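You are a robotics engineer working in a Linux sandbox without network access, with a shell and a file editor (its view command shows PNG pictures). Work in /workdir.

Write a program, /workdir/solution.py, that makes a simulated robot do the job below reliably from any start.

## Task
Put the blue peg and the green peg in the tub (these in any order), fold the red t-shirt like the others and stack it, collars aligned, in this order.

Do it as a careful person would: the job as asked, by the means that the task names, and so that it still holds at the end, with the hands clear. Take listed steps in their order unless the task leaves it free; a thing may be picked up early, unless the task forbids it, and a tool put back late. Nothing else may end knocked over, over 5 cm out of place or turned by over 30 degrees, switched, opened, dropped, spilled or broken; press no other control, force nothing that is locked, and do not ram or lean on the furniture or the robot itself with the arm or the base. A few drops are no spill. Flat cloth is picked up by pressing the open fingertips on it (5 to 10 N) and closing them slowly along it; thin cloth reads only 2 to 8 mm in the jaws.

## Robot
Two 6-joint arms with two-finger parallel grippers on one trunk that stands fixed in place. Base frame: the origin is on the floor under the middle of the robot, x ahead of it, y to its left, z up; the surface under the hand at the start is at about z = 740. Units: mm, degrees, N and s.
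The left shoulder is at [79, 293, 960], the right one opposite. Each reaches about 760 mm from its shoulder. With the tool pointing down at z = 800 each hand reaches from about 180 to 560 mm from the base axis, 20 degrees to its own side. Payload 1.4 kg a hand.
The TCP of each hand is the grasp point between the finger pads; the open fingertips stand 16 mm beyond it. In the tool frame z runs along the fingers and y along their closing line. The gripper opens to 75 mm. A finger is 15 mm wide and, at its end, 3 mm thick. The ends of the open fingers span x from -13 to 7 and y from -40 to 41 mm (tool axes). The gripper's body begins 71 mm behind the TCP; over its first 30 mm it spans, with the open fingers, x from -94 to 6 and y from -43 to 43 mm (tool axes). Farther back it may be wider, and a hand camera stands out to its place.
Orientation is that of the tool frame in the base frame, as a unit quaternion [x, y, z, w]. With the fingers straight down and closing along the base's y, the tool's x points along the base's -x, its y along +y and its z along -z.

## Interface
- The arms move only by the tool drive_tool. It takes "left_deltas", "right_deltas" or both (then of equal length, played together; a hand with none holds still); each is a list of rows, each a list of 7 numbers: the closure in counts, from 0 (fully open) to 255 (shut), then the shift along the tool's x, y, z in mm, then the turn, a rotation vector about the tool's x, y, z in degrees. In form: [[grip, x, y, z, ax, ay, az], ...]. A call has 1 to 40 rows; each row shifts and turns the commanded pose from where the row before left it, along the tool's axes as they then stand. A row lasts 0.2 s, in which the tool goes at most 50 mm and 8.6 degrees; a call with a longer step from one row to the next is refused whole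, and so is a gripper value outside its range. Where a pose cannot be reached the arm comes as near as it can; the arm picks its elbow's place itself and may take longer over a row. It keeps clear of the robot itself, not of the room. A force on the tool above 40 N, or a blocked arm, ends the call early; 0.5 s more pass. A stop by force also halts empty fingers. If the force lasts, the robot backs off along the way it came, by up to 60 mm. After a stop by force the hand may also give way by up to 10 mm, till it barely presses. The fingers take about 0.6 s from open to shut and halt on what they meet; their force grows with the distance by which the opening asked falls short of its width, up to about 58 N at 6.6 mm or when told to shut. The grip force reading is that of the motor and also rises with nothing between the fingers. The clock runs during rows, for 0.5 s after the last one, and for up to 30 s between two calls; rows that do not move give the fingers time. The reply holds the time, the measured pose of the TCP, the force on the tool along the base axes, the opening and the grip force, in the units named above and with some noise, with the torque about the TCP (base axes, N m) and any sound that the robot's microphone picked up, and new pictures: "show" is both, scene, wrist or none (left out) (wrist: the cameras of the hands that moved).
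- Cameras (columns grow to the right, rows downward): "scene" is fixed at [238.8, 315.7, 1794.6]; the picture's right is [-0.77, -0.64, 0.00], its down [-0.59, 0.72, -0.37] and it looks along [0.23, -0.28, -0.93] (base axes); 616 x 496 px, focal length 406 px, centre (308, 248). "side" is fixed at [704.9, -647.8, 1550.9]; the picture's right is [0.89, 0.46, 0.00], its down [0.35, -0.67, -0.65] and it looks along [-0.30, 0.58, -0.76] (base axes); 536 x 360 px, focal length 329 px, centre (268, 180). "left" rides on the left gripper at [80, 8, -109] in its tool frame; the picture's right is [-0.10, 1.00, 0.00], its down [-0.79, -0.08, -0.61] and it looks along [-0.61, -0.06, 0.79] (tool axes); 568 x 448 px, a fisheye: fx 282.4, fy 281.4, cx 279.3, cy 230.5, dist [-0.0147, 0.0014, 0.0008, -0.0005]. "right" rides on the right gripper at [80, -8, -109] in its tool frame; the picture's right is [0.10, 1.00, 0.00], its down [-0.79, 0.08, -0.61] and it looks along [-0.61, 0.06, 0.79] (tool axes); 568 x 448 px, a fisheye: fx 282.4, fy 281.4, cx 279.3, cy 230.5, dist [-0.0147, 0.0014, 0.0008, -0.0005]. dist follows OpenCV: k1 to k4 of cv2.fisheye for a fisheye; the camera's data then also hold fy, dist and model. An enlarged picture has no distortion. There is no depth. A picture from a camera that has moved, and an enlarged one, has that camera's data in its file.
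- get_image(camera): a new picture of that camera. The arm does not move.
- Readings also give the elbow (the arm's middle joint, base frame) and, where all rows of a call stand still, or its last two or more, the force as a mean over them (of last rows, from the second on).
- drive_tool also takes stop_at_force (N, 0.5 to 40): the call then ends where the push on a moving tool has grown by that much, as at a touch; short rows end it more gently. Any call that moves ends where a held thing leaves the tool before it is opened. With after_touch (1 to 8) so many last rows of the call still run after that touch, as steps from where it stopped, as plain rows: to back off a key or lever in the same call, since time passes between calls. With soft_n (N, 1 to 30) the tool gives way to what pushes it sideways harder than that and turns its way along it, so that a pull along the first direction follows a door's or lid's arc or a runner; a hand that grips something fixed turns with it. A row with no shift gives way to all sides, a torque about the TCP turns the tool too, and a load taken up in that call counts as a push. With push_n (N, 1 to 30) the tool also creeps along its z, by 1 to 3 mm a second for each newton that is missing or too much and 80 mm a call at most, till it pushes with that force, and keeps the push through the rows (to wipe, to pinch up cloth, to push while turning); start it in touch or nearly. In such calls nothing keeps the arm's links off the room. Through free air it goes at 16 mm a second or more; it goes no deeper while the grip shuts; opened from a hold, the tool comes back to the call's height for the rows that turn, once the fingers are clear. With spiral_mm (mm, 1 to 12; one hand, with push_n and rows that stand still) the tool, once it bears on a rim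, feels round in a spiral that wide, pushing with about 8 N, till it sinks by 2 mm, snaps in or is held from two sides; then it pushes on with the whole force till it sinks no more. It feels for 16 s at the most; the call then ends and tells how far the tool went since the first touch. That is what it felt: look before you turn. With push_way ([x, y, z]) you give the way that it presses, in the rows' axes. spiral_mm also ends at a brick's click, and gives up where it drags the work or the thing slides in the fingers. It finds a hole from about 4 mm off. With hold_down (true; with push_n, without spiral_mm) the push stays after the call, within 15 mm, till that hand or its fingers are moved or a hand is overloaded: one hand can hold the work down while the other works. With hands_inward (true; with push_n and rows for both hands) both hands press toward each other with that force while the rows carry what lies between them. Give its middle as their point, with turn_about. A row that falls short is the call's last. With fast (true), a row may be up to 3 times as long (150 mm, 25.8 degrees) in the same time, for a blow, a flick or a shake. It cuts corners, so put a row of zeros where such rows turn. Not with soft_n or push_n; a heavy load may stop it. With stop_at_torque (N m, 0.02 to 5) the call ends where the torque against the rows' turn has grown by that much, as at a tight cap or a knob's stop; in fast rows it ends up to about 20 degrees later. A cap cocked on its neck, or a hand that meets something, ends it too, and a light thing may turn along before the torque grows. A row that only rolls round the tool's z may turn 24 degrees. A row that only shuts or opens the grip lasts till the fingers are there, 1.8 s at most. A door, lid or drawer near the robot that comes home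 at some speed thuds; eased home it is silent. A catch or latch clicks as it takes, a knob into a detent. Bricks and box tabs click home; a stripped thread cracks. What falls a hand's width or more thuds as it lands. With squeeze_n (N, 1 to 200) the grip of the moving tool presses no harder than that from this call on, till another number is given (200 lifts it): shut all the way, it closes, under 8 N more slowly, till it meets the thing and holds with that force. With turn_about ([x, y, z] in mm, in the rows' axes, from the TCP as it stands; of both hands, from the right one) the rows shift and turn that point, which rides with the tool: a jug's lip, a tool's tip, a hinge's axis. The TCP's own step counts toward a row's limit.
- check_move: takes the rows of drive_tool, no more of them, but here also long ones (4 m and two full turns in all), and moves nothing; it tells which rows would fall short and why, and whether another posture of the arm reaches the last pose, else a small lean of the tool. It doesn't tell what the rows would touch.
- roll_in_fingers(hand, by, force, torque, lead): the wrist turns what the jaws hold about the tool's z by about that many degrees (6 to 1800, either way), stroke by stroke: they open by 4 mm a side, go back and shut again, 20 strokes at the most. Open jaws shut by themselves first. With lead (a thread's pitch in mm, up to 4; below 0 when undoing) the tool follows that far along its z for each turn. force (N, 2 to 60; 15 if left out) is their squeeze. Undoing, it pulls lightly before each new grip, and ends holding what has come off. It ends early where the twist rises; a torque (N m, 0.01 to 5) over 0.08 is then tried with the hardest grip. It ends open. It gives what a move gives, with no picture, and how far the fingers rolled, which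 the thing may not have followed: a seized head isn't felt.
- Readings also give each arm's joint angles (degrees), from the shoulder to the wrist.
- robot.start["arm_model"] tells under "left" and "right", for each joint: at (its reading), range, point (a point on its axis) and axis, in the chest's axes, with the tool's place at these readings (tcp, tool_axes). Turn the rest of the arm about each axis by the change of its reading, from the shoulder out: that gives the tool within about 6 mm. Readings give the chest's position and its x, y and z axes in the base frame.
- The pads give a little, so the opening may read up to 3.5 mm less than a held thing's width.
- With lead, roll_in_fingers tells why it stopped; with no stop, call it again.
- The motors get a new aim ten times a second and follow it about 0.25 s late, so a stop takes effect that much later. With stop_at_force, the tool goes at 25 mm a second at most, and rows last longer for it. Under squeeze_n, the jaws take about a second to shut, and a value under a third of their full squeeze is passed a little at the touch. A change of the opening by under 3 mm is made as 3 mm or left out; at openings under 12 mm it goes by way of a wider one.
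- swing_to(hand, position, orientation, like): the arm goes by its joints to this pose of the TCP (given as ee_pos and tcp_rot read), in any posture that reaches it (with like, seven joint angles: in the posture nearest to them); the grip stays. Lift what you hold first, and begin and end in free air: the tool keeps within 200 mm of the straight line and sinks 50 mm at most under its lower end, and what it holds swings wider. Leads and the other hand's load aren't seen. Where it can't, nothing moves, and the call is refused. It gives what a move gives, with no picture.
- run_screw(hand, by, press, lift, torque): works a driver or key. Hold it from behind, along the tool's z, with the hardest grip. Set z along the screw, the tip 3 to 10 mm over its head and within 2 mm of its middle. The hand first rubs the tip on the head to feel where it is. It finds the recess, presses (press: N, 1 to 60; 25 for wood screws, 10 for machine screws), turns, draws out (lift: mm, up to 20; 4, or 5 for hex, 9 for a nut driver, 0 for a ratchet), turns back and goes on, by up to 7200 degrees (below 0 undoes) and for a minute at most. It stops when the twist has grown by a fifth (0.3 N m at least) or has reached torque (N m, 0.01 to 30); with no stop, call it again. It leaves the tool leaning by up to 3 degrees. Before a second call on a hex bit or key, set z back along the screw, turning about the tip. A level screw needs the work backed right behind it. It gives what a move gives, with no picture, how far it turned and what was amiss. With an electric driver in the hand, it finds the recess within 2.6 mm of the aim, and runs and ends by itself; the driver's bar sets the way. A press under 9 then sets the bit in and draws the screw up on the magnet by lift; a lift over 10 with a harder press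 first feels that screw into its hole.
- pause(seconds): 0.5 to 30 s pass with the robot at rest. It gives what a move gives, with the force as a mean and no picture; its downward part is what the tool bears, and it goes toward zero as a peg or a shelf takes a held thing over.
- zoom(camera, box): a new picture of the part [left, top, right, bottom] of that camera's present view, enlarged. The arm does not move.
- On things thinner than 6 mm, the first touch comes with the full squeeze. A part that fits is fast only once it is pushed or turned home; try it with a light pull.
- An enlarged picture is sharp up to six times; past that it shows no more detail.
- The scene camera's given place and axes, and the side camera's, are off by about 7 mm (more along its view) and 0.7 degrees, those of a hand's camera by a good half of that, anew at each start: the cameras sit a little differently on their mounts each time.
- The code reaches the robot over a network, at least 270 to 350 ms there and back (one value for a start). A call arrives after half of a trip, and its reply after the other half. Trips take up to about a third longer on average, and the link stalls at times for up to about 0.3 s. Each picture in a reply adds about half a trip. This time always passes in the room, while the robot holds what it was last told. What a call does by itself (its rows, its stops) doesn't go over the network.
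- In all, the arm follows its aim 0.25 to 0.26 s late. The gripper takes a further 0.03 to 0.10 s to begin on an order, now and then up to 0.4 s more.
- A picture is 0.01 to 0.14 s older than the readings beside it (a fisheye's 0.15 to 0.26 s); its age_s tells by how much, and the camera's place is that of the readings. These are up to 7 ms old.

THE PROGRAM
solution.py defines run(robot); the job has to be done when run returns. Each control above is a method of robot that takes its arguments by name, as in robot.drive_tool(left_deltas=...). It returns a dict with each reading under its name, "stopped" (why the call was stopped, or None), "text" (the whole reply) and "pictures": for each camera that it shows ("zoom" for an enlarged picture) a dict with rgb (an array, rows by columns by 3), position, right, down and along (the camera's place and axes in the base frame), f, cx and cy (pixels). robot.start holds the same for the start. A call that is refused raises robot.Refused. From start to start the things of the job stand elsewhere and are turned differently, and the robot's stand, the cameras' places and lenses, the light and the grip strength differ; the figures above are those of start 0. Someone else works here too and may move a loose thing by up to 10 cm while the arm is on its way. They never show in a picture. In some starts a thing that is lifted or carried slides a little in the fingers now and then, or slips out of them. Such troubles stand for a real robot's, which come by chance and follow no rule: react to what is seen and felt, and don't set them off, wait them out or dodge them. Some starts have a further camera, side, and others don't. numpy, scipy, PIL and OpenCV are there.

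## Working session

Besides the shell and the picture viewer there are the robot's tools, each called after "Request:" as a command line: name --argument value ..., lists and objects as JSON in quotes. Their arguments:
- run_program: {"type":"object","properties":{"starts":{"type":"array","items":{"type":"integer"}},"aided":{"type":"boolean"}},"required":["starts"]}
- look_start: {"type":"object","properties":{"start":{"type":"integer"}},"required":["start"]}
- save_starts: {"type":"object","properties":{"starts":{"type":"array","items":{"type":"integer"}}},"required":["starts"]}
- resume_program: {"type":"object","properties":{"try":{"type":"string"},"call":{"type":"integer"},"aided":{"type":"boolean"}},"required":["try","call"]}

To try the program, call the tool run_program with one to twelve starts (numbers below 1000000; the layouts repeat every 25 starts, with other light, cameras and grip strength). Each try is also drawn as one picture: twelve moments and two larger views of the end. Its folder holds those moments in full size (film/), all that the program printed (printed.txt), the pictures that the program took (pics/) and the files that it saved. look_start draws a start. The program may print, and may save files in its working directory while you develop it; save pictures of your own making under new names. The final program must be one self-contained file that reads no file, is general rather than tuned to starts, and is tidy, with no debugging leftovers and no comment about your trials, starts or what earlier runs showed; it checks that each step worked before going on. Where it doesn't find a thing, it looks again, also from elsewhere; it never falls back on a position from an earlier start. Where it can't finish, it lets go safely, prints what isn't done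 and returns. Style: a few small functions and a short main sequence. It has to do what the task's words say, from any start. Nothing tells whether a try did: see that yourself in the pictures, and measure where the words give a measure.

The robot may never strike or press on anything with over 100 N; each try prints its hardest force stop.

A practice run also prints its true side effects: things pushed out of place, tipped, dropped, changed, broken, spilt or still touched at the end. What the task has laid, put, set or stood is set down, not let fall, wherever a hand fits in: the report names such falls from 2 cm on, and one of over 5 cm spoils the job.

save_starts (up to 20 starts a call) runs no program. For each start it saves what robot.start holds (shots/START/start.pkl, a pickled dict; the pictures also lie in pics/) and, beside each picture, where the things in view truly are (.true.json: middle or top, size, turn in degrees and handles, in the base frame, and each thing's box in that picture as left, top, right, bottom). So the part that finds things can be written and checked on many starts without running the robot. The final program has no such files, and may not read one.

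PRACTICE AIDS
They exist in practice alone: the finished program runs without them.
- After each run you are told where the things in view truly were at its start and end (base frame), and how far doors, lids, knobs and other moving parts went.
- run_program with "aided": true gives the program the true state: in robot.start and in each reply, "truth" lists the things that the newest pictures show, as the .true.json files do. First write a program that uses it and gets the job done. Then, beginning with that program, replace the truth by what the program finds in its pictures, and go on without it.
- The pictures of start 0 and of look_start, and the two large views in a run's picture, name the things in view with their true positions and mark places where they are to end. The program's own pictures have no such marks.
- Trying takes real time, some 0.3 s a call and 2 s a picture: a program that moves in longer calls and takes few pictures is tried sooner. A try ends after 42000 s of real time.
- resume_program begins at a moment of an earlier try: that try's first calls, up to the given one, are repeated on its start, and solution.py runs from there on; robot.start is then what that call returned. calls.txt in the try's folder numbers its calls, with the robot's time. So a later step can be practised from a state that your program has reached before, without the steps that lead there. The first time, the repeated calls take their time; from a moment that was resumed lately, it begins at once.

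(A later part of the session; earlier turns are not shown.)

View /workdir/m0.png

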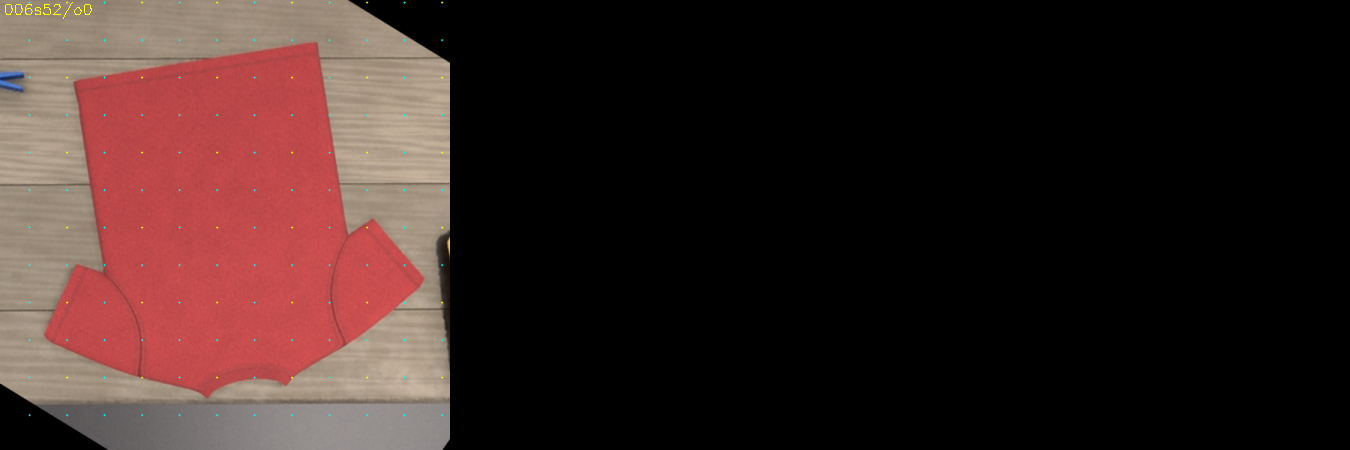

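```bash
cd /workdir; ls; ls dev runs; cat dev/core.py
```

```text
__pycache__
dev
m0.png
m1.png
pics
runs
shots
solution.py
start0
summ.py
dev:
a1.py
a2.py
a3.py
a3.txt
a4.py
cloth.py
core.py
dbg.py
e1.py
e2.py
e3.py
e4.py
e5.py
kin.py
lib.py
mk.sh
sheet.py
view.py

runs:
002_start0
003_start0
004_start0
004_start12
004_start2
005_start0
005_start2
006_start2
006_start27
006_start52
006_start77
import cv2
import numpy as np
from scipy.ndimage import map_coordinates
from scipy.optimize import least_squares
from scipy.spatial import cKDTree
from scipy.spatial.transform import Rotation

TABLE = 740.0
CLOTH = TABLE + 4.0
UP = np.array([0.0, 0.0, 1.0])
SIDE = {"left": 1, "right": -1}
JOINTS = [0, 1, 3, 4, 5, 6]
FRICTION_LAG = np.radians([0.1, 1.45, 1.0, 1.7, 1.0, 1.0])
STEADY_SAG = np.radians([0.0, 0.05, 0.3, 0.0, 0.0, 0.0])
STIFFNESS = np.array([80.0, 80.0, 80.0, 10.0, 10.0, 10.0]) * 1000  # N mm / rad
FINGERTIP = np.array([0.0, 0.0, 16.0])
OPEN, SHUT = 75.0, 0.0


class Trouble(Exception):
    """A step did not work."""


def spin(vector):
    return Rotation.from_rotvec(vector).as_matrix()


def turn_between(a, b):
    return Rotation.from_matrix(a.T @ b).as_rotvec()


def along(degrees):
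    return np.array([np.cos(np.radians(degrees)), np.sin(np.radians(degrees))])


def bearing(vector):
    return np.degrees(np.arctan2(vector[1], vector[0]))


def wrap(degrees, period=360):
    return (degrees + period / 2) % period - period / 2


def at(xy, z):
    return np.array([xy[0], xy[1], z], float)


def attitude(yaw, pitch=0.0, roll=0.0):
    """Fingers down, leaning by pitch towards yaw and by roll to the left of it."""
    lean = Rotation.from_euler("ZXY", [yaw, roll, -pitch], degrees=True)
    return lean.as_matrix() @ np.diag([-1.0, 1.0, -1.0])


class Arm:
    """Kinematics of one arm, with what is known of its errors and of its present command."""

    def __init__(self, name, start):
        model, chest = start["arm_model"][name], np.array(start["chest position"])
        self.name = name
        self.zero = np.radians(model["at"])[JOINTS]
        self.limits = np.radians(model["range"])[JOINTS]
        self.points = np.array(model["point"])[JOINTS] + chest
        axes = np.array(model["axis"])[JOINTS]
        self.axes = axes / np.linalg.norm(axes, axis=1, keepdims=True)
        self.tcp = np.array(model["tcp"]) + chest
        self.frame = Rotation.from_matrix(np.array(model["tool_axes"]).T).as_matrix()
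        self.base = self.points[0, :2]
        self.joint_error, self.tool_error = np.zeros(6), np.zeros(3)
        self.read(start)
        self.restart(self.reading, OPEN)

    def read(self, reply):
        self.q = np.radians(reply[self.name + "_joint angles"])[JOINTS]
        self.width = reply[self.name + "_grip_width"]
        self.reading = (np.array(reply[self.name + "_ee_pos"]),
                        Rotation.from_quat(reply[self.name + "_tcp_rot"]).as_matrix())

    def restart(self, command, gap):
        """Go on from where the arm stands, under the given commanded TCP pose."""
        self.command, self.lead = command, np.zeros(6)
        tip, frame = self.pose()
        self.goal = dict(tip=tip, frame=frame, gap=gap, press=0.0)

    def chain(self, q):
        turns = spin(self.axes * (q - self.zero)[:, None])
        frame, shift, points, axes = np.eye(3), np.zeros(3), [], []
        for point, axis, turn in zip(self.points, self.axes, turns):
            points.append(frame @ point + shift)
            axes.append(frame @ axis)
            shift = shift + frame @ (point - turn @ point)
            frame = frame @ turn
        return frame @ self.tcp + shift, frame @ self.frame, np.array(points), np.array(axes)

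    def forward(self, q):
        """True fingertip place, tool axes and Jacobian at these joint readings."""
        tcp, frame, points, axes = self.chain(q + self.joint_error)
        tip = tcp + frame @ (FINGERTIP + self.tool_error)
        return tip, frame, np.vstack([np.cross(axes, tip - points).T, axes.T])

    def pose(self):
        return self.forward(self.q)[:2]

    def inverse(self, tip, frame, q=None):
        """Joint readings that bring the fingertips nearest to the pose, and the miss in mm."""
        q = self.zero if q is None else q
        weight = np.array([1, 1, 1, 200, 200, 200])
        for _ in range(40):
            here, axes, jacobian = self.forward(q)
            miss = np.r_[tip - here, axes @ turn_between(axes, frame)] * weight
            if np.abs(miss).max() < 0.1:
                break
            jacobian = jacobian * weight[:, None]
            step = np.linalg.solve(jacobian.T @ jacobian + 100 * np.eye(6), jacobian.T @ miss)
            q = np.clip(q + step * min(1, 0.4 / np.abs(step).max()), *self.limits.T)
        return q, np.linalg.norm(miss)

    def reaches(self, tip, frame, elbow=32):
        q, miss = self.inverse(tip, frame)
        room = np.minimum(q - self.limits[:, 0], self.limits[:, 1] - q)
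        return miss < 1 and q[2] > np.radians(elbow) and room.min() > np.radians(3)

    def least_pitch(self, tips, yaw, roll=0.0, least=0, most=48):
        """The smallest lean with which all these places are in easy reach, else None."""
        for pitch in range(least, most + 1, 2):
            if all(self.reaches(tip, attitude(yaw, pitch, roll)) for tip in tips):
                return pitch
        return None

    def commands(self, goals):
        """TCP poses to command so that the soft, sticky joints follow these goals."""
        q, poses = self.q, []
        for goal in goals:
            target, miss = self.inverse(goal["tip"], goal["frame"], q)
            if miss > 5 or target[2] < np.radians(20):
                raise Trouble(f"the {self.name} hand cannot reach {goal['tip'].round()}")
            travel = target - q
            share = np.minimum(1, (travel / np.radians(0.4)) ** 2)
            self.lead = self.lead + share * (FRICTION_LAG * np.sign(travel) - self.lead)
            q = target
            push = -goal["press"] * self.forward(q)[2][2] / STIFFNESS
            poses.append(self.chain(np.clip(q + self.lead - STEADY_SAG + push, *self.limits.T))[:2])
        return poses


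def blend(a, b, share):
    goal = {key: a[key] + (b[key] - a[key]) * share for key in ("tip", "gap", "press")}
    return dict(goal, frame=a["frame"] @ spin(turn_between(a["frame"], b["frame"]) * share))


class Rig:
    """The robot, driven by fingertip goals in the calibrated frame."""

    def __init__(self, robot):
        self.robot = robot
        self.arms = {name: Arm(name, robot.start) for name in SIDE}
        self.left, self.right = self.arms["left"], self.arms["right"]
        self.scene = robot.start["pictures"].get("scene") or robot.get_image(camera="scene")["pictures"]["scene"]
        self.scene_error = np.zeros(6)
        self.parked = set()

    def take(self, reply):
        for arm in self.arms.values():
            arm.read(reply)
        self.reply = reply
        return reply

    def move(self, routes, step=35.0, **options):
        """Lead each arm through its keys (changes of tip, frame, gap, press; rows), in step."""
        goals = {arm: [] for arm in routes}
        for keys in zip(*routes.values()):
            ends = {arm: {**arm.goal, "rows": 1, **key} for arm, key in zip(routes, keys)}
            count = max(max(end["rows"], np.linalg.norm(end["tip"] - arm.goal["tip"]) / end.get("step", step),
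                            np.degrees(np.linalg.norm(turn_between(arm.goal["frame"], end["frame"]))) / 6.5)
                        for arm, end in ends.items())
            count = int(np.ceil(count))
            for arm, end in ends.items():
                goals[arm] += [blend(arm.goal, end, (i + 1) / count) for i in range(count)]
                arm.goal = goals[arm][-1]
        return self.play({arm: arm.commands(goals[arm]) for arm in routes}, goals, options)

    def play(self, poses, goals, options):
        rows = {arm: [] for arm in poses}
        for i in range(len(next(iter(poses.values())))):
            parts = max(max(np.linalg.norm(poses[arm][i][0] - arm.command[0]) / 49,
                            np.degrees(np.linalg.norm(turn_between(arm.command[1], poses[arm][i][1]))) / 8.5, 1)
                        for arm in poses)
            parts = int(np.ceil(parts))
            for arm in poses:
                (place, frame), (end, end_frame) = arm.command, poses[arm][i]
                turn = turn_between(frame, end_frame) / parts
                grip = int(round(255 * (1 - goals[arm][i]["gap"] / OPEN)))
                for k in range(parts):
                    shift = (frame @ spin(turn * k)).T @ (end - place) / parts
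                    rows[arm].append([grip, *shift.tolist(), *np.degrees(turn).tolist()])
                arm.command = poses[arm][i]
                self.parked.discard(arm)
        total = len(next(iter(rows.values())))
        for first in range(0, total, 40):
            deltas = {arm.name + "_deltas": rows[arm][first:first + 40] for arm in rows}
            reply = self.take(self.robot.drive_tool(**deltas, **(options if first + 40 >= total else {})))
            if reply["stopped"]:
                for arm in rows:
                    arm.restart(arm.reading, arm.goal["gap"])
                raise Trouble(reply["stopped"])
        return reply

    def swing(self, arm, tip, frame):
        tcp, axes = arm.chain(arm.inverse(tip, frame)[0])[:2]
        self.take(self.robot.swing_to(hand=arm.name, position=tcp.tolist(),
                                      orientation=Rotation.from_matrix(axes).as_quat().tolist()))
        arm.restart((tcp, axes), arm.goal["gap"])
        self.parked.discard(arm)

    def park(self, *arms):
        """Swing the arms out to the sides, clear of the scene camera's view of the table."""
        for arm in arms or self.arms.values():
            if arm not in self.parked:
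                side = SIDE[arm.name]
                self.swing(arm, at(arm.base + 300 * along(80 * side), 960), attitude(80 * side))
                self.parked.add(arm)

    def look(self, centre, radius):
        """An enlarged scene picture of the table round this place."""
        corners = [at(centre + radius * along(a), TABLE) for a in range(0, 360, 30)]
        pixels = project(self.scene, np.array(corners))
        size = np.array(self.scene["rgb"].shape[1::-1])
        box = np.r_[np.clip(pixels.min(0), 0, size - 20), np.clip(pixels.max(0), 20, size)]
        picture = self.robot.zoom(camera="scene", box=[int(b) for b in box])["pictures"]["zoom"]
        return shifted(picture, self.scene_error[:3], spin(self.scene_error[3:]))

    def hand_view(self, arm):
        """The newest picture of a hand camera, with the camera's calibrated place."""
        picture = self.reply["pictures"][arm.name]
        return mounted(picture, arm, arm.reading, arm.q)


# ---------------------------------------------------------------- cameras

def shifted(picture, shift, turn):
    axes = {key: turn @ np.array(picture[key]) for key in ("right", "down", "along")}
    return {**picture, **axes, "position": picture["position"] + shift}


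def mounted(picture, arm, reading, q):
    tip, frame, _ = arm.forward(q)
    turn = frame @ reading[1].T
    place = tip - frame @ FINGERTIP + turn @ (picture["position"] - reading[0])
    return shifted(picture, place - picture["position"], turn)


def project(picture, points):
    offset = points - picture["position"]
    x, y, z = (offset @ picture[key] for key in ("right", "down", "along"))
    if picture.get("model") == "fisheye":
        radius = np.hypot(x, y) + 1e-9
        angle = np.arctan2(radius, z)
        z = radius / (angle * np.polyval([*picture["dist"][::-1], 1], angle ** 2))
    return np.stack([picture["cx"] + picture["f"] * x / z,
                     picture["cy"] + picture.get("fy", picture["f"]) * y / z], -1)


def rays(picture, pixels):
    x = (pixels[:, 0] - picture["cx"]) / picture["f"]
    y = (pixels[:, 1] - picture["cy"]) / picture.get("fy", picture["f"])
    z = np.ones_like(x)
    if picture.get("model") == "fisheye":
        angle = radius = np.hypot(x, y) + 1e-9
        for _ in range(4):
            angle = radius / np.polyval([*picture["dist"][::-1], 1], angle ** 2)
        z = radius / np.tan(angle)
    directions = np.c_[x, y, z] @ np.array([picture["right"], picture["down"], picture["along"]])
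    return directions / np.linalg.norm(directions, axis=1, keepdims=True)


def on_plane(picture, pixels, height):
    directions = rays(picture, pixels)
    drop = np.minimum(directions[:, 2:], -1e-3)
    return (picture["position"] + directions * (height - picture["position"][2]) / drop)[:, :2]


def redness(picture):
    r, g, b = cv2.split(cv2.GaussianBlur(picture["rgb"].astype(np.float32), (0, 0), 0.8) + 4)
    return (r - np.maximum(g, 0.8 * b)) / (r + g) - np.maximum(0, (g - b) / (r + g))


def contours(mask):
    found = cv2.findContours(mask.astype(np.uint8), cv2.RETR_EXTERNAL, cv2.CHAIN_APPROX_NONE)[0]
    return [c[:, 0].astype(float) for c in sorted(found, key=cv2.contourArea, reverse=True)]


def red_contour(picture):
    found = contours(redness(picture) > 0.24)
    if not found:
        raise Trouble("the red t-shirt is not in view")
    return found[0]


def area(outline):
    return cv2.contourArea(outline.astype(np.float32))


def centroid(outline):
    m = cv2.moments(outline.astype(np.float32))
    return np.array([m["m10"], m["m01"]]) / m["m00"]


class Frame:
    """Plane coordinates: u along the heading, v to the left of it."""

    def __init__(self, origin, yaw):
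        self.origin, self.yaw = np.array(origin, float), yaw
        self.axes = np.array([along(yaw), along(yaw + 90)])

    def local(self, points):
        return (points - self.origin) @ self.axes.T

    def world(self, u, v):
        return self.origin + np.array([u, v]) @ self.axes


def mirror_axis(outline):
    """Frame at the centroid of an outline, along its best axis of symmetry."""
    centre, tree = centroid(outline), cKDTree(outline)

    def misfit(yaw):
        frame = Frame(centre, yaw)
        return tree.query(centre + frame.local(outline[::4]) * [1, -1] @ frame.axes)[0].mean()

    rough = min(range(-90, 90, 3), key=misfit)
    return Frame(centre, min(np.arange(rough - 3, rough + 3, 0.2), key=misfit))


def flat_shirt(outline):
    """Frame of a flat shirt (origin at the collar, u to the hem), with its outline in it."""
    frame = mirror_axis(outline)
    u, v = frame.local(outline).T
    if u[np.abs(v).argmax()] > 0:
        frame, u = Frame(frame.origin, wrap(frame.yaw + 180)), -u
    frame = Frame(frame.world(u.min(), 0), frame.yaw)
    return frame, frame.local(outline)


# ---------------------------------------------------------------- calibration

def edge_pixels(picture):
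    """Points of the shirt's outline where it borders on bare table."""
    pixels = red_contour(picture)
    cols, rows = pixels.astype(int).T
    down, right = np.gradient(cv2.GaussianBlur(redness(picture), (0, 0), 1.5))
    outward = -np.c_[right[rows, cols], down[rows, cols]]
    outward /= np.linalg.norm(outward, axis=1, keepdims=True) + 1e-9
    size = np.array(picture["rgb"].shape[1::-1])
    beyond = np.clip(pixels + 5 * outward, 0, size - 1).astype(int)
    r, g, b = cv2.GaussianBlur(picture["rgb"], (0, 0), 1)[beyond[:, 1], beyond[:, 0]].astype(float).T
    clear = (r > 55) & (r > 1.03 * b) & (r < 1.5 * g) & (pixels.min(1) > 5) & ((size - pixels).min(1) > 6)
    return (pixels + 0.5 * outward)[clear]


def fit_errors(rig, overview, views):
    """Fit camera and joint errors so that all pictures agree on the shirt's outline."""
    margin = 150
    mask = np.zeros(np.add(overview["rgb"].shape[:2], 2 * margin), np.uint8)
    cv2.fillPoly(mask, [red_contour(overview).astype(np.int32) + margin], 1)
    distance = cv2.distanceTransform(1 - mask, cv2.DIST_L2, 5) - cv2.distanceTransform(mask, cv2.DIST_L2, 5)
    distance = cv2.GaussianBlur(distance - 0.5 * np.sign(distance), (0, 0), 1)
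    distance *= (overview["position"][2] - TABLE) / overview["f"]
    spread = np.r_[5, 5, 8, np.radians([0.5] * 3), np.tile(np.r_[np.radians([0.5, 1, 1, 2, 2, 2]), 6, 6, 6], 2)]

    def residuals(x, scale):
        errors = x * spread
        rig.scene_error = errors[:6]
        for arm, own in zip(rig.arms.values(), errors[6:].reshape(2, 9)):
            arm.joint_error, arm.tool_error = own[:6], own[6:]
        scene, misses = shifted(overview, errors[:3], spin(errors[3:6])), []
        for arm, reading, q, picture, pixels, weights in views:
            points = on_plane(mounted(picture, arm, reading, q), pixels, CLOTH)
            seen = project(scene, np.c_[points, np.full(len(points), CLOTH)]) + margin
            misses.append(weights * map_coordinates(distance, seen.T[::-1], order=1, mode="nearest"))
        misses = np.concatenate(misses)
        return np.r_[np.sign(misses) * scale * np.sqrt(np.log1p((misses / scale) ** 2)) / 3, x]

    x = np.zeros(len(spread))
    for scale in (6.0, 1.5):
        x = least_squares(residuals, x, args=(scale,), max_nfev=12).x
    return 3 * np.median(np.abs(residuals(x, 1e3)[:-len(x)]))


def calibrate(rig):
    rig.park()
    overview = rig.look(np.array([440.0, 0.0]), 400)
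    shirt, _ = flat_shirt(on_plane(overview, red_contour(overview), CLOTH))
    views = []
    for arm in rig.arms.values():
        side = SIDE[arm.name]
        rig.swing(arm, at(arm.base + [320, 0], 920), attitude(0))
        for u, v, z, yaw in ((200, 230, 850, 0), (350, 130, 810, 0), (230, 30, 810, -20),
                             (130, -140, 810, -55), (70, 70, 830, -80), (120, 170, 880, -40)):
            tip = at(shirt.world(u, v * side), z)
            pitch = arm.least_pitch([tip], yaw * side, least=6)
            if pitch is None:
                continue
            rig.move({arm: [dict(tip=tip, frame=attitude(yaw * side, pitch)), dict(rows=2)]}, show="wrist")
            picture = rig.reply["pictures"][arm.name]
            pixels = edge_pixels(picture)[::5]
            steepness = -rays(picture, pixels)[:, 2]
            pixels, steepness = pixels[steepness > 0.2], steepness[steepness > 0.2]
            blur = (picture["position"][2] - TABLE) / steepness ** 2 / picture["f"]
            views.append((arm, arm.reading, arm.q, picture, pixels, 1 / (1 + blur)))
        rig.park(arm)
    return fit_errors(rig, overview, views)
```

```bash
cd /workdir; cat dev/dbg.py dev/cloth.py dev/e5.py dev/mk.sh dev/sheet.py
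```

```text
# ---- development helpers
import os,time,pickle
np.set_printoptions(precision=1,suppress=True,linewidth=200)
T0=time.time()
def say(*a):
    with open('log.txt','a') as f: print(f'[{time.time()-T0:5.0f}]',*a,file=f)
_move=Rig.move
def _logged(self,routes,step=35.0,tag='',**o):
    try: return _move(self,routes,step,**o)
    finally:
        r=self.reply
        odd=[l for l in r['text'].split('\n') if not l.startswith(('time_s','left_','right_','chest','left joints','right joints'))]
        if odd: say('TEXT',odd)
        for arm in routes:
            tip,fr=arm.pose()
            say(f"{r['time_s']:6.1f}",tag,arm.name[0],'goal',arm.goal['tip'],'off',tip-arm.goal['tip'],'rot',np.degrees(turn_between(arm.goal['frame'],fr)),'F',np.array(r[arm.name+'_wrist_force']),'w',arm.width,r['stopped'] or '')
Rig.move=_logged
SIDECAM={}
def side_view(rig,c,rad,name=None):
    if 'p' not in SIDECAM:
        try: SIDECAM['p']=rig.robot.start['pictures'].get('side') or rig.robot.get_image(camera='side')['pictures']['side']
        except Exception: SIDECAM['p']=rig.scene
    p=SIDECAM['p'];px=project(p,np.array([at(np.array(c[:2])+rad*along(a),z) for a in range(0,360,30) for z in (740,740+rad/2)]))
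    size=np.array(p['rgb'].shape[1::-1]);box=np.r_[np.clip(px.min(0),0,size-20),np.clip(px.max(0),20,size)]
    return rig.robot.zoom(camera='scene' if p is rig.scene else 'side',box=[int(b) for b in box])['pictures']['zoom']
def ortho(p,z,c,rad,name,s=1.0):
    xs=np.arange(c[0]+rad,c[0]-rad,-s);ys=np.arange(c[1]+rad,c[1]-rad,-s)
    X=np.stack([*np.meshgrid(xs,ys,indexing='ij'),np.full((len(xs),len(ys)),z)],-1);uv=project(p,X).astype(np.float32)
    im=cv2.remap(np.ascontiguousarray(p['rgb'][:,:,::-1]),uv[...,0],uv[...,1],cv2.INTER_LINEAR)
    for x in range(0,1000,50):
        for y in range(-1000,1000,50): cv2.circle(im,(int((ys[0]-y)/s),int((xs[0]-x)/s)),1,(255,255,0) if x%100 or y%100 else (0,255,255),-1)
    cv2.imwrite(name+'.png',im)
def dump(rig,name,**extra):
    st=dict(scene_error=rig.scene_error.tolist(),arms={n:(a.joint_error.tolist(),a.tool_error.tolist(),a.command[0].tolist(),a.command[1].tolist(),float(a.goal['gap'])) for n,a in rig.arms.items()},parked=[a.name for a in rig.parked],t=rig.reply['time_s'],**extra)
    with open('state_'+name+'.txt','w') as f: f.write(repr(st))
def restore(rig,st):
    rig.scene_error=np.array(st['scene_error'])
    for n,a in rig.arms.items():
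        j,t,p,R,g=st['arms'][n];a.joint_error=np.array(j);a.tool_error=np.array(t);a.restart((np.array(p),np.array(R)),g)
    rig.parked={rig.arms[n] for n in st['parked']};rig.reply=rig.robot.start

def start_no(): return int(os.getcwd().split('start')[-1].split('_')[0])
def snap(rig,name,c,rad=300):
    rig.park(); p=rig.look(np.array(c),rad+40); ortho(p,CLOTH+4,c,rad,name,rad/300); side_view(rig,c,rad); return p

# ---------------------------------------------------------------- cloth

def landmarks(local):
    u, v = local[:, 0], np.abs(local[:, 1])
    length = np.median(u[(u > 0.9 * u.max()) & (v < 120)])
    half = np.median(v[(u > 0.6 * length) & (u < 0.9 * length)])
    sleeve = np.c_[u, v][v > half + 15]
    upper, lower = sleeve[sleeve[:, 1].argmax()], sleeve[(sleeve @ [1, 0.3]).argmax()]
    return length, half, upper, lower


def approach(rig, arm, tip, frame, gap):
    """Bring a parked arm over the table, short of a place."""
    if arm in rig.parked:
        heading = bearing(tip[:2] - arm.base)
        reach = min(np.linalg.norm(tip[:2] - arm.base), 380)
        rig.swing(arm, at(arm.base + max(reach, 300) * along(heading), 900), attitude(heading))


def pinch(rig, grips, press=3.0, tag=''):
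    """grips: arm -> (place, frame, gap, slide, height)."""
    rig.move({arm: [dict(tip=at(xy, z + 55), frame=frame, gap=gap), dict(tip=at(xy, z + 20))]
              for arm, (xy, frame, gap, slide, z) in grips.items()}, tag='hover')
    rig.move({arm: [dict(tip=at(xy, z + 7 * abs(frame[2, 0])), step=8), dict(press=press, rows=2)]
              for arm, (xy, frame, gap, slide, z) in grips.items()}, tag='press', show='wrist')
    rig.move({arm: [dict(tip=arm.goal["tip"] + at(slide, 0), gap=SHUT, rows=8), dict(rows=2), dict(press=0.0)]
              for arm, (xy, frame, gap, slide, z) in grips.items()}, tag='shut', show='wrist')


def arc(start, end, rise, first, last, count=10):
    keys = []
    for share in np.linspace(0, 1, count + 1)[1:]:
        tip = start + (end - start) * (1 - np.cos(np.pi * share)) / 2 + UP * rise * np.sin(np.pi * share)
        keys.append(dict(tip=tip, frame=first @ spin(turn_between(first, last) * share), step=20))
    return keys


def release(rig, arms, gap=28.0):
    rig.move({arm: [dict(gap=gap, rows=3), dict(rows=2), dict(tip=arm.goal["tip"] + UP * 25, step=12),
                    dict(tip=arm.goal["tip"] + UP * 50 + at(along(bearing(arm.base - arm.goal["tip"][:2])) * 30, 0))] for arm in arms}, tag='release')


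def retreat(rig, arm):
    offset = arm.goal["tip"][:2] - arm.base
    reach = np.clip(np.linalg.norm(offset), 280, 400)
    rig.move({arm: [dict(tip=at(arm.base + reach * along(bearing(offset)), 880), frame=attitude(bearing(offset)))]}, step=45, tag='retreat')
    rig.park(arm)
def run(robot):
    rig=Rig(robot); var='ABCA'[start_no()//25%4]; press=[3,3,3,6][start_no()//25%4]
    say('fit',calibrate(rig),var); dump(rig,'cal')
    p=rig.look(np.array([440.,0]),400); sh,loc=flat_shirt(on_plane(p,red_contour(p),CLOTH))
    L,half,upper,lower=landmarks(loc); say(sh.origin,sh.yaw,L,half,upper,lower)
    c=sh.world(225,0); vf=94.5
    for s,own,other in ((1,rig.left,rig.right),):
        W=lambda u,v: sh.world(u,v*s)
        # hem
        gap=48.; bite=24.
        u=L-22; vg=half-bite; ve=2*vf-vg+6
        pitch=own.least_pitch([at(W(u,vg+gap/2),CLOTH),at(W(u,ve),CLOTH),at(W(u,vf),CLOTH+60)],sh.yaw); say('pitch',pitch)
        fr=attitude(sh.yaw,pitch)
        hem=(W(u,vg+gap/2),fr,gap,W(0,-gap/2)-W(0,0),TABLE)
        hem_arc=lambda a: arc(a.goal['tip'],at(W(u+4,ve),CLOTH+10),0.85*(vg-vf),fr,fr)
        mid=(upper+lower)/2; e=(lower-upper)/np.linalg.norm(lower-upper); n=np.array([-e[1],e[0]]); n*=np.sign(n[1]); a=bearing(n)
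        if var=='A':
            g=mid-10*n; yaw=sh.yaw+s*a; pt=other.least_pitch([at(W(*g),CLOTH),at(W(*g),CLOTH+60)],yaw); say('pitch',pt,g,a)
            f0=attitude(yaw,pt); f1=attitude(yaw+s*(180-2*a)*0.7,0)
            approach(rig,own,at(hem[0],0),fr,gap); rig.move({own:[dict(tip=at(hem[0],CLOTH+55),frame=fr,gap=gap)]})
            approach(rig,other,at(W(*g),0),f0,gap)
            pinch(rig,{own:hem,other:(W(*g),f0,40.,np.zeros(2),CLOTH-2)},press); side_view(rig,c,300)
            K={own:hem_arc(own),other:arc(other.goal['tip'],at(W(g[0],2*vf-g[1]+6),CLOTH+12),0.85*(g[1]-vf),f0,f1)}
            rig.move({k:v[:5] for k,v in K.items()},tag='up'); side_view(rig,c,300)
            rig.move({k:v[5:] for k,v in K.items()},tag='down',show='wrist'); side_view(rig,c,300)
            release(rig,[own,other]); retreat(rig,other); retreat(rig,own)
        else:
            for part in ('sh' if var=='B' else 'hs'):
                if part=='h':
                    if var=='B':
                        p=snap(rig,'o0',c); lo=sh.local(on_plane(p,red_contour(p),CLOTH))*[1,s]; k=lo[(lo@[1,1.]).argmax()]; say('corner',k)
                        hem=(W(k[0]-22,k[1]-bite+gap/2),)+hem[1:]
                    approach(rig,own,at(hem[0],0),fr,gap); pinch(rig,{own:hem},press); K=hem_arc(own)
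                else:
                    g=mid-bite*n; f0=attitude(sh.yaw+s*(a-90),0); f1=attitude(sh.yaw-s*(a-90),0,25*s)
                    approach(rig,own,at(W(*g),0),f0,gap); pinch(rig,{own:(W(*(g+n*gap/2)),f0,gap,W(*(-n*gap/2))-W(0,0),TABLE)},press)
                    K=arc(own.goal['tip'],at(W(g[0],2*vf-g[1]+6),CLOTH+12),0.85*(g[1]-vf),f0,f1)
                rig.move({own:K},tag='fold',show='wrist'); side_view(rig,c,300)
                release(rig,[own]); retreat(rig,own)
                if var=='C' and part=='h': snap(rig,'o0',c)
        snap(rig,'o1',c); dump(rig,'left')
#!/bin/bash
cd /workdir/dev; cat core.py "$@" > ../solution.py; python3 -m py_compile ../solution.py; date
import sys,glob,cv2,numpy as np,os
# sheet.py cols width glob...   (globs relative to /workdir/runs; 'L' = last run number)
cols=int(sys.argv[1]);W=int(sys.argv[2]);last=sorted(os.listdir('/workdir/runs'))[-1][:3]
fs=[]
for g in sys.argv[3:]:
    g,*sl=g.split('@');f=sorted(glob.glob('/workdir/runs/'+(last+g[1:] if g[0]=='L' else g)))
    fs+=eval('f['+sl[0]+']') if sl else f
I=[cv2.imread(f) for f in fs];H=int(W*np.median([i.shape[0]/i.shape[1] for i in I]));O=[]
for f,i in zip(fs,I):
    s=min(W/i.shape[1],H/i.shape[0]);i=cv2.resize(i,None,fx=s,fy=s,interpolation=cv2.INTER_AREA)[:H,:W]
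    i=cv2.copyMakeBorder(i,0,H-i.shape[0],0,W-i.shape[1],0);cv2.putText(i,f.split('runs/')[1].replace('pics/','').replace('_start','s')[:-4],(3,14),0,.5,(0,255,255),1);O.append(i)
while len(O)%cols:O.append(O[0]*0)
cv2.imwrite('/workdir/m0.png',np.vstack([np.hstack(O[k:k+cols]) for k in range(0,len(O),cols)]));print(len(fs))
```

```bash
cd /workdir; cat runs/006_start52/log.txt; ls runs/006_start52 runs/006_start52/pics
```

```text
[   19]    8.1  l goal [346.6 214.2 850. ] off [ 2.7 -1.2  2.4] rot [ 0.6 -0.7 -0.4] F [ 5.  -0.1  0.8] w 75.0 
[   25]   10.7  l goal [508.5 134.9 810. ] off [0.3 1.9 2.6] rot [ 0.2  0.1 -0.2] F [-9.3  4.1 -1.5] w 75.0 
[   32]   13.1  l goal [402.8  20.  810. ] off [-0.4 -1.7 -2.8] rot [ 0.1 -0.1  0.1] F [ 6.3 -5.1 -0.5] w 75.0 
[   38]   15.7  l goal [ 326.1 -161.8  810. ] off [-0.9  1.9  4.9] rot [-0.4  0.   0.1] F [-6.5 10.3 -1.3] w 75.0 
[   44]   18.6  l goal [238.9  38.4 830. ] off [-1.2 -2.9  0.5] rot [-0.4 -0.5  0.3] F [ 1.3 -4.2  0.1] w 75.0 
[   51]   21.3  l goal [275.2 144.2 880. ] off [-2.5  0.1  2.7] rot [ 0.2 -0.1  0.1] F [ 3.3 -2.9 -0.8] w 75.0 
[   66]   27.6  r goal [ 407.4 -241.7  850. ] off [ 1.3 -0.5 -0.9] rot [ 0.1 -0.2  0.3] F [-0.1 -1.   1.7] w 75.0 
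[   72]   30.2  r goal [ 542.9 -122.8  810. ] off [ 0.1 -2.3  2.5] rot [0.3 0.3 0.5] F [-9.  -3.8  0.4] w 75.0 
[   78]   32.6  r goal [410.7 -39.5 810. ] off [-0.5  1.7 -6.1] rot [-0.2  0.  -0.6] F [ 5.5  4.2 -1.2] w 75.0 
[   84]   35.2  r goal [289.1 115.8 810. ] off [-3.5  0.9  2.8] rot [-0.5  0.3 -0.6] F [-3.7 -7.1  0. ] w 75.0 
[   91]   38.0  r goal [ 257.4 -100.3  830. ] off [2.3 4.2 0.4] rot [ 0.2 -0.7 -0.6] F [ 2.5  4.2 -0.3] w 75.0 
[   99]   41.0  r goal [ 320.2 -192.8  880. ] off [-1.6  0.5  1.2] rot [0.  0.4 0. ] F [ 1.   0.2 -2.2] w 75.0 
[  105] fit 0.9496438100732199 C
[  109] [180.4 -39.9] 7.400000000000004 445.90520541031566 164.1216470609433 [113.4 257. ] [199.4 201.9]
[  109] pitch 24
[  118]   49.6 hover l goal [579.6 177.4 760. ] off [-3.   3.  -1.5] rot [-0.2  0.9 -0. ] F [1.1 0.9 0.6] w 47.6 
[  133]   51.5 press l goal [579.6 177.4 742.8] off [2.1 2.3 1.9] rot [ 0.  -0.4 -0.4] F [0.8 0.5 5.8] w 47.6 
[  217]   54.7 shut l goal [582.7 153.6 742.8] off [1.3 8.4 2.9] rot [-1.2  0.1 -0.5] F [-6.7  2.2  3. ] w 0.0 
[  244]   57.7 fold l goal [597.6  69.6 754. ] off [2.5 2.9 5.6] rot [ 0.3 -0.3 -0.3] F [-6.9  3.2  0.9] w 0.0 
[  252]   61.1 release l goal [570.1  81.4 804. ] off [3.1 3.3 1.5] rot [ 0.2 -0.4 -0.6] F [ 8.2 -3.4 -0.6] w 28.1 
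[  258]   63.4 retreat l goal [427.7 142.4 880. ] off [ 2.7 -1.3 -3.6] rot [-0.5 -0.1 -0.8] F [ 5.6 -2.9  0.2] w 28.1 
[  273]   70.7 hover l goal [305.9 207.7 760. ] off [-9.4  0.3  0.2] rot [0.6 2.  0.5] F [ 0.9 -1.7  1.1] w 48.1 
[  291]   72.6 press l goal [305.9 207.7 740. ] off [0.  0.1 4.1] rot [0.2 0.1 0.4] F [ 1.  -2.5 11.3] w 48.1 
[  367]   75.8 shut l goal [295.6 186.  740. ] off [ 4.7 10.4  3.6] rot [-2.5  0.2 -0.1] F [1.2 3.3 9.2] w 2.1 
[  367]   75.8 fold l goal [324.4 -35.6 756. ] off [-24.1 232.1 -12.4] rot [ 19.9 -15.3  63.7] F [1.2 3.3 9.2] w 2.1 
runs/006_start52:
calls.txt
film
film.png
log.txt
o0.png
pics
printed.txt
solution.py
state_cal.txt

runs/006_start52/pics:
000_left.json
000_left.png
000_right.json
000_right.png
000_scene.json
000_scene.png
000_side.json
000_side.png
003_zoom.json
003_zoom.png
006_left.json
006_left.png
007_left.json
007_left.png
008_left.json
008_left.png
010_left.json
010_left.png
011_left.json
011_left.png
013_left.json
013_left.png
017_right.json
017_right.png
018_right.json
018_right.png
020_right.json
020_right.png
021_right.json
021_right.png
022_right.json
022_right.png
024_right.json
024_right.png
027_zoom.json
027_zoom.png
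031_left.json
031_left.png
032_left.json
032_left.png
034_left.json
034_left.png
035_zoom.json
035_zoom.png
040_zoom.json
040_zoom.png
041_zoom.json
041_zoom.png
045_left.json
045_left.png
047_left.json
047_left.png
```

```bash
cd /workdir; python3 dev/sheet.py 3 560 'L_start52/pics/03[124]_left.png' 'L_start52/pics/04[57]_left.png' 'L_start52/o0.png'; cat runs/006_start27/log.txt | tail -8; cat runs/006_start77/log.txt | tail -8;  cat runs/006_start2/log.txt | tail -8
```

```text
6
[  102]   43.1  r goal [ 322.5 -194.   880. ] off [-2.2 -0.8  1.3] rot [0.1 0.7 0.1] F [ 0.   0.3 -2.5] w 75.1 
[  108] fit 0.7375269844625462 B
[  112] [179.9 -37.6] 7.0000000000000036 446.72330652955014 164.83460682391484 [111.5 257.6] [199.  202.8]
[  112] pitch 24
[  121]   51.8 hover l goal [305.9 209.8 760. ] off [-8.8  0.2  0.1] rot [0.6 1.9 0.5] F [-0.2 -0.9  2.1] w 48.1 
[  136]   53.7 press l goal [305.9 209.8 740. ] off [-1.9 -1.5  0.3] rot [0.1 0.3 0.7] F [ 0.6 -0.9  7.7] w 48.1 
[  222]   57.0 shut l goal [295.8 188.  740. ] off [4.1 8.4 0.4] rot [-1.7  0.1 -0.2] F [2.1 2.6 7.6] w 2.6 
[  222]   57.0 fold l goal [323.1 -35.  756. ] off [-23.3 231.5 -15.6] rot [ 20.7 -14.7  62.5] F [2.1 2.6 7.6] w 2.6 
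[  110] pitch 20 [152.3 222.6] 56.58102401849006
[  120]   51.2  l goal [587.8 176.8 799. ] off [-4.   3.2 -1.1] rot [0.1 1.2 0.3] F [-7.3  2.8 -0.5] w 48.4 
[  128] TEXT ['left hand out of reach, approached as far as the arm can: row 1 (row 1: the arm would meet the other arm; short by 4.0 mm and 0.0 degrees)', 'right hand out of reach, approached as far as the arm can: row 1 (row 1: the arm would meet the other arm; short by 21.0 mm and 2.0 degrees)']
[  128]   55.0 hover l goal [587.8 176.8 760. ] off [ 4.9  2.6 41.7] rot [ 0.1 -0.7 -0.5] F [-0.8  0.6  1.7] w 48.4 
[  128]   55.0 hover r goal [306.7 201.4 762. ] off [ -79.6 -152.6  138.1] rot [-1.  19.1 -0.2] F [-2.8 -5.8 -0.4] w 69.9 
[  132] TEXT ['stops so far: 1', 'stopped in row 1 (left hand): the arm was blocked (arm near the other arm); the commanded pose is now the measured one']
[  132]   56.1 press l goal [592.7 179.1 801.6] off [0. 0. 0.] rot [0. 0. 0.] F [-1.   0.8  0.6] w 48.4 stopped in row 1 (left hand): the arm was blocked (arm near the other arm); the commanded pose is now the measured one
[  132]   56.1 press r goal [226.5  49.6 900. ] off [0. 0. 0.] rot [0. 0. 0.] F [0.2 0.1 0. ] w 40.0 stopped in row 1 (left hand): the arm was blocked (arm near the other arm); the commanded pose is now the measured one
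[  109] pitch 20 [151.5 223. ] 57.83282077503149
[  119]   50.7  l goal [585. 174. 799.] off [-5.6  3.1 -2.8] rot [-0.   1.3  0.7] F [-7.7  2.9 -0.1] w 48.0 
[  127] TEXT ['right hand out of reach, approached as far as the arm can: row 1 (row 1: the arm would meet the other arm; short by 18.0 mm and 2.0 degrees)']
[  127]   55.0 hover l goal [585. 174. 760.] off [ 1.4  1.5 39.7] rot [-0.1 -0.3 -0.4] F [-8.1  3.1  0.1] w 48.0 
[  127]   55.0 hover r goal [304.4 200.5 762. ] off [ -78.8 -152.2  136.7] rot [-0.8 18.9  0.9] F [-3.1 -6.5 -0.6] w 69.9 
[  131] TEXT ['stops so far: 1', 'stopped in row 2 (left hand): the arm was blocked (arm near the other arm); the commanded pose is now the measured one']
[  131]   56.1 press l goal [586.7 176.2 800.2] off [0. 0. 0.] rot [0. 0. 0.] F [-1.   0.3  0. ] w 48.0 stopped in row 2 (left hand): the arm was blocked (arm near the other arm); the commanded pose is now the measured one
[  131]   56.1 press r goal [224.9  49.1 898.6] off [0. 0. 0.] rot [0. 0. 0.] F [0.4 0.5 0.2] w 40.0 stopped in row 2 (left hand): the arm was blocked (arm near the other arm); the commanded pose is now the measured one
```

View /workdir/m0.png

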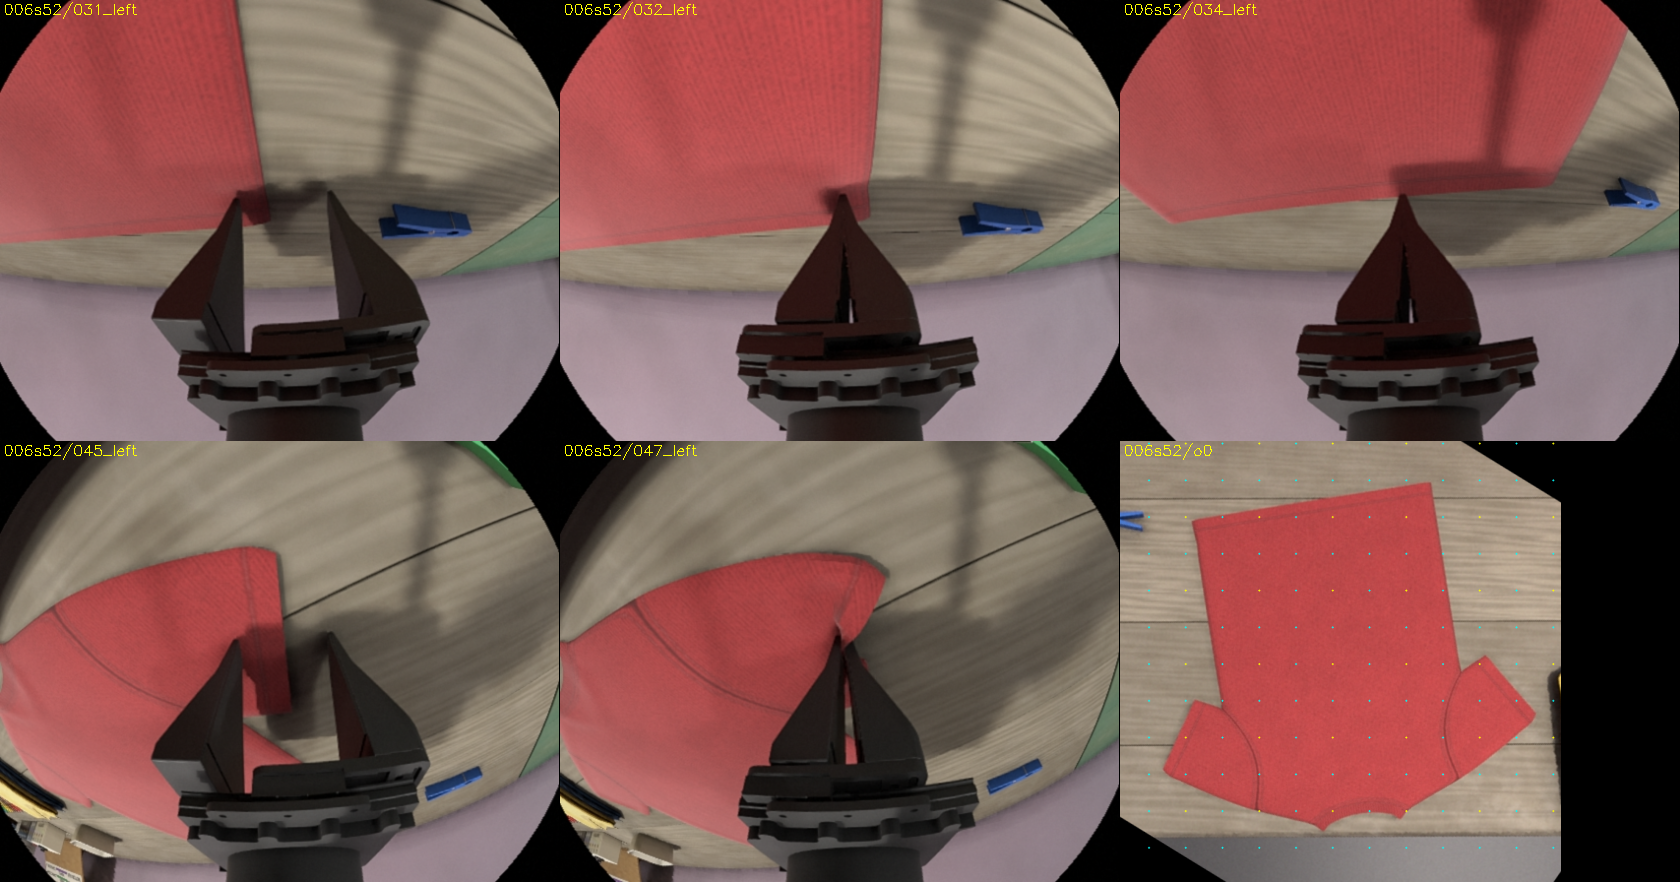

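View /workdir/start0/pics/000_scene.png

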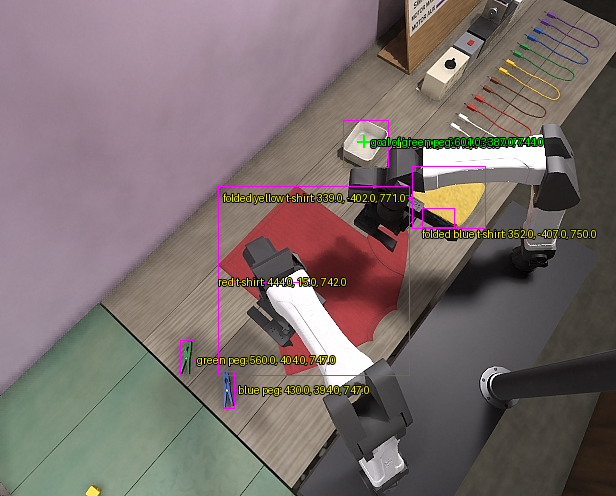

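```bash
cd /workdir; ls runs/003_start0/pics | grep png | tr '\n' ' '; cat runs/003_start0/calls.txt | tail -22 | cut -c1-200; cat runs/006_start52/printed.txt | tail -5; cat shots/0/*scene.true.json | head -c 2500
```

```text
000_left.png 000_right.png 000_scene.png 000_side.png 003_left.png 017_left.png 018_left.png 020_zoom.png 021_left.png 022_zoom.png 025_zoom.png 030_zoom.png 031_zoom.png 4 7.0 s drive_tool
5 8.4 s drive_tool
6 9.8 s drive_tool
7 11.2 s drive_tool
8 12.6 s drive_tool
9 14.1 s drive_tool
10 15.5 s drive_tool
11 16.9 s drive_tool
12 18.4 s drive_tool
13 19.8 s drive_tool
14 20.2 s get_image
15 28.6 s drive_tool
16 29.0 s zoom
17 31.2 s drive_tool
18 31.7 s zoom
19 35.2 s drive_tool
20 35.6 s zoom
21 36.7 s drive_tool
22 38.5 s drive_tool
23 40.9 s swing_to
24 41.2 s zoom
25 41.6 s zoom
    return self.play({arm: arm.commands(goals[arm]) for arm in routes}, goals, options)
                           ~~~~~~~~~~~~^^^^^^^^^^^^
  File "solution.py", line 135, in commands
    raise Trouble(f"the {self.name} hand cannot reach {goal['tip'].round()}")
<run_path>.Trouble: the left hand cannot reach [322. -14. 812.]cat: 'shots/0/*scene.true.json': No such file or directory
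```

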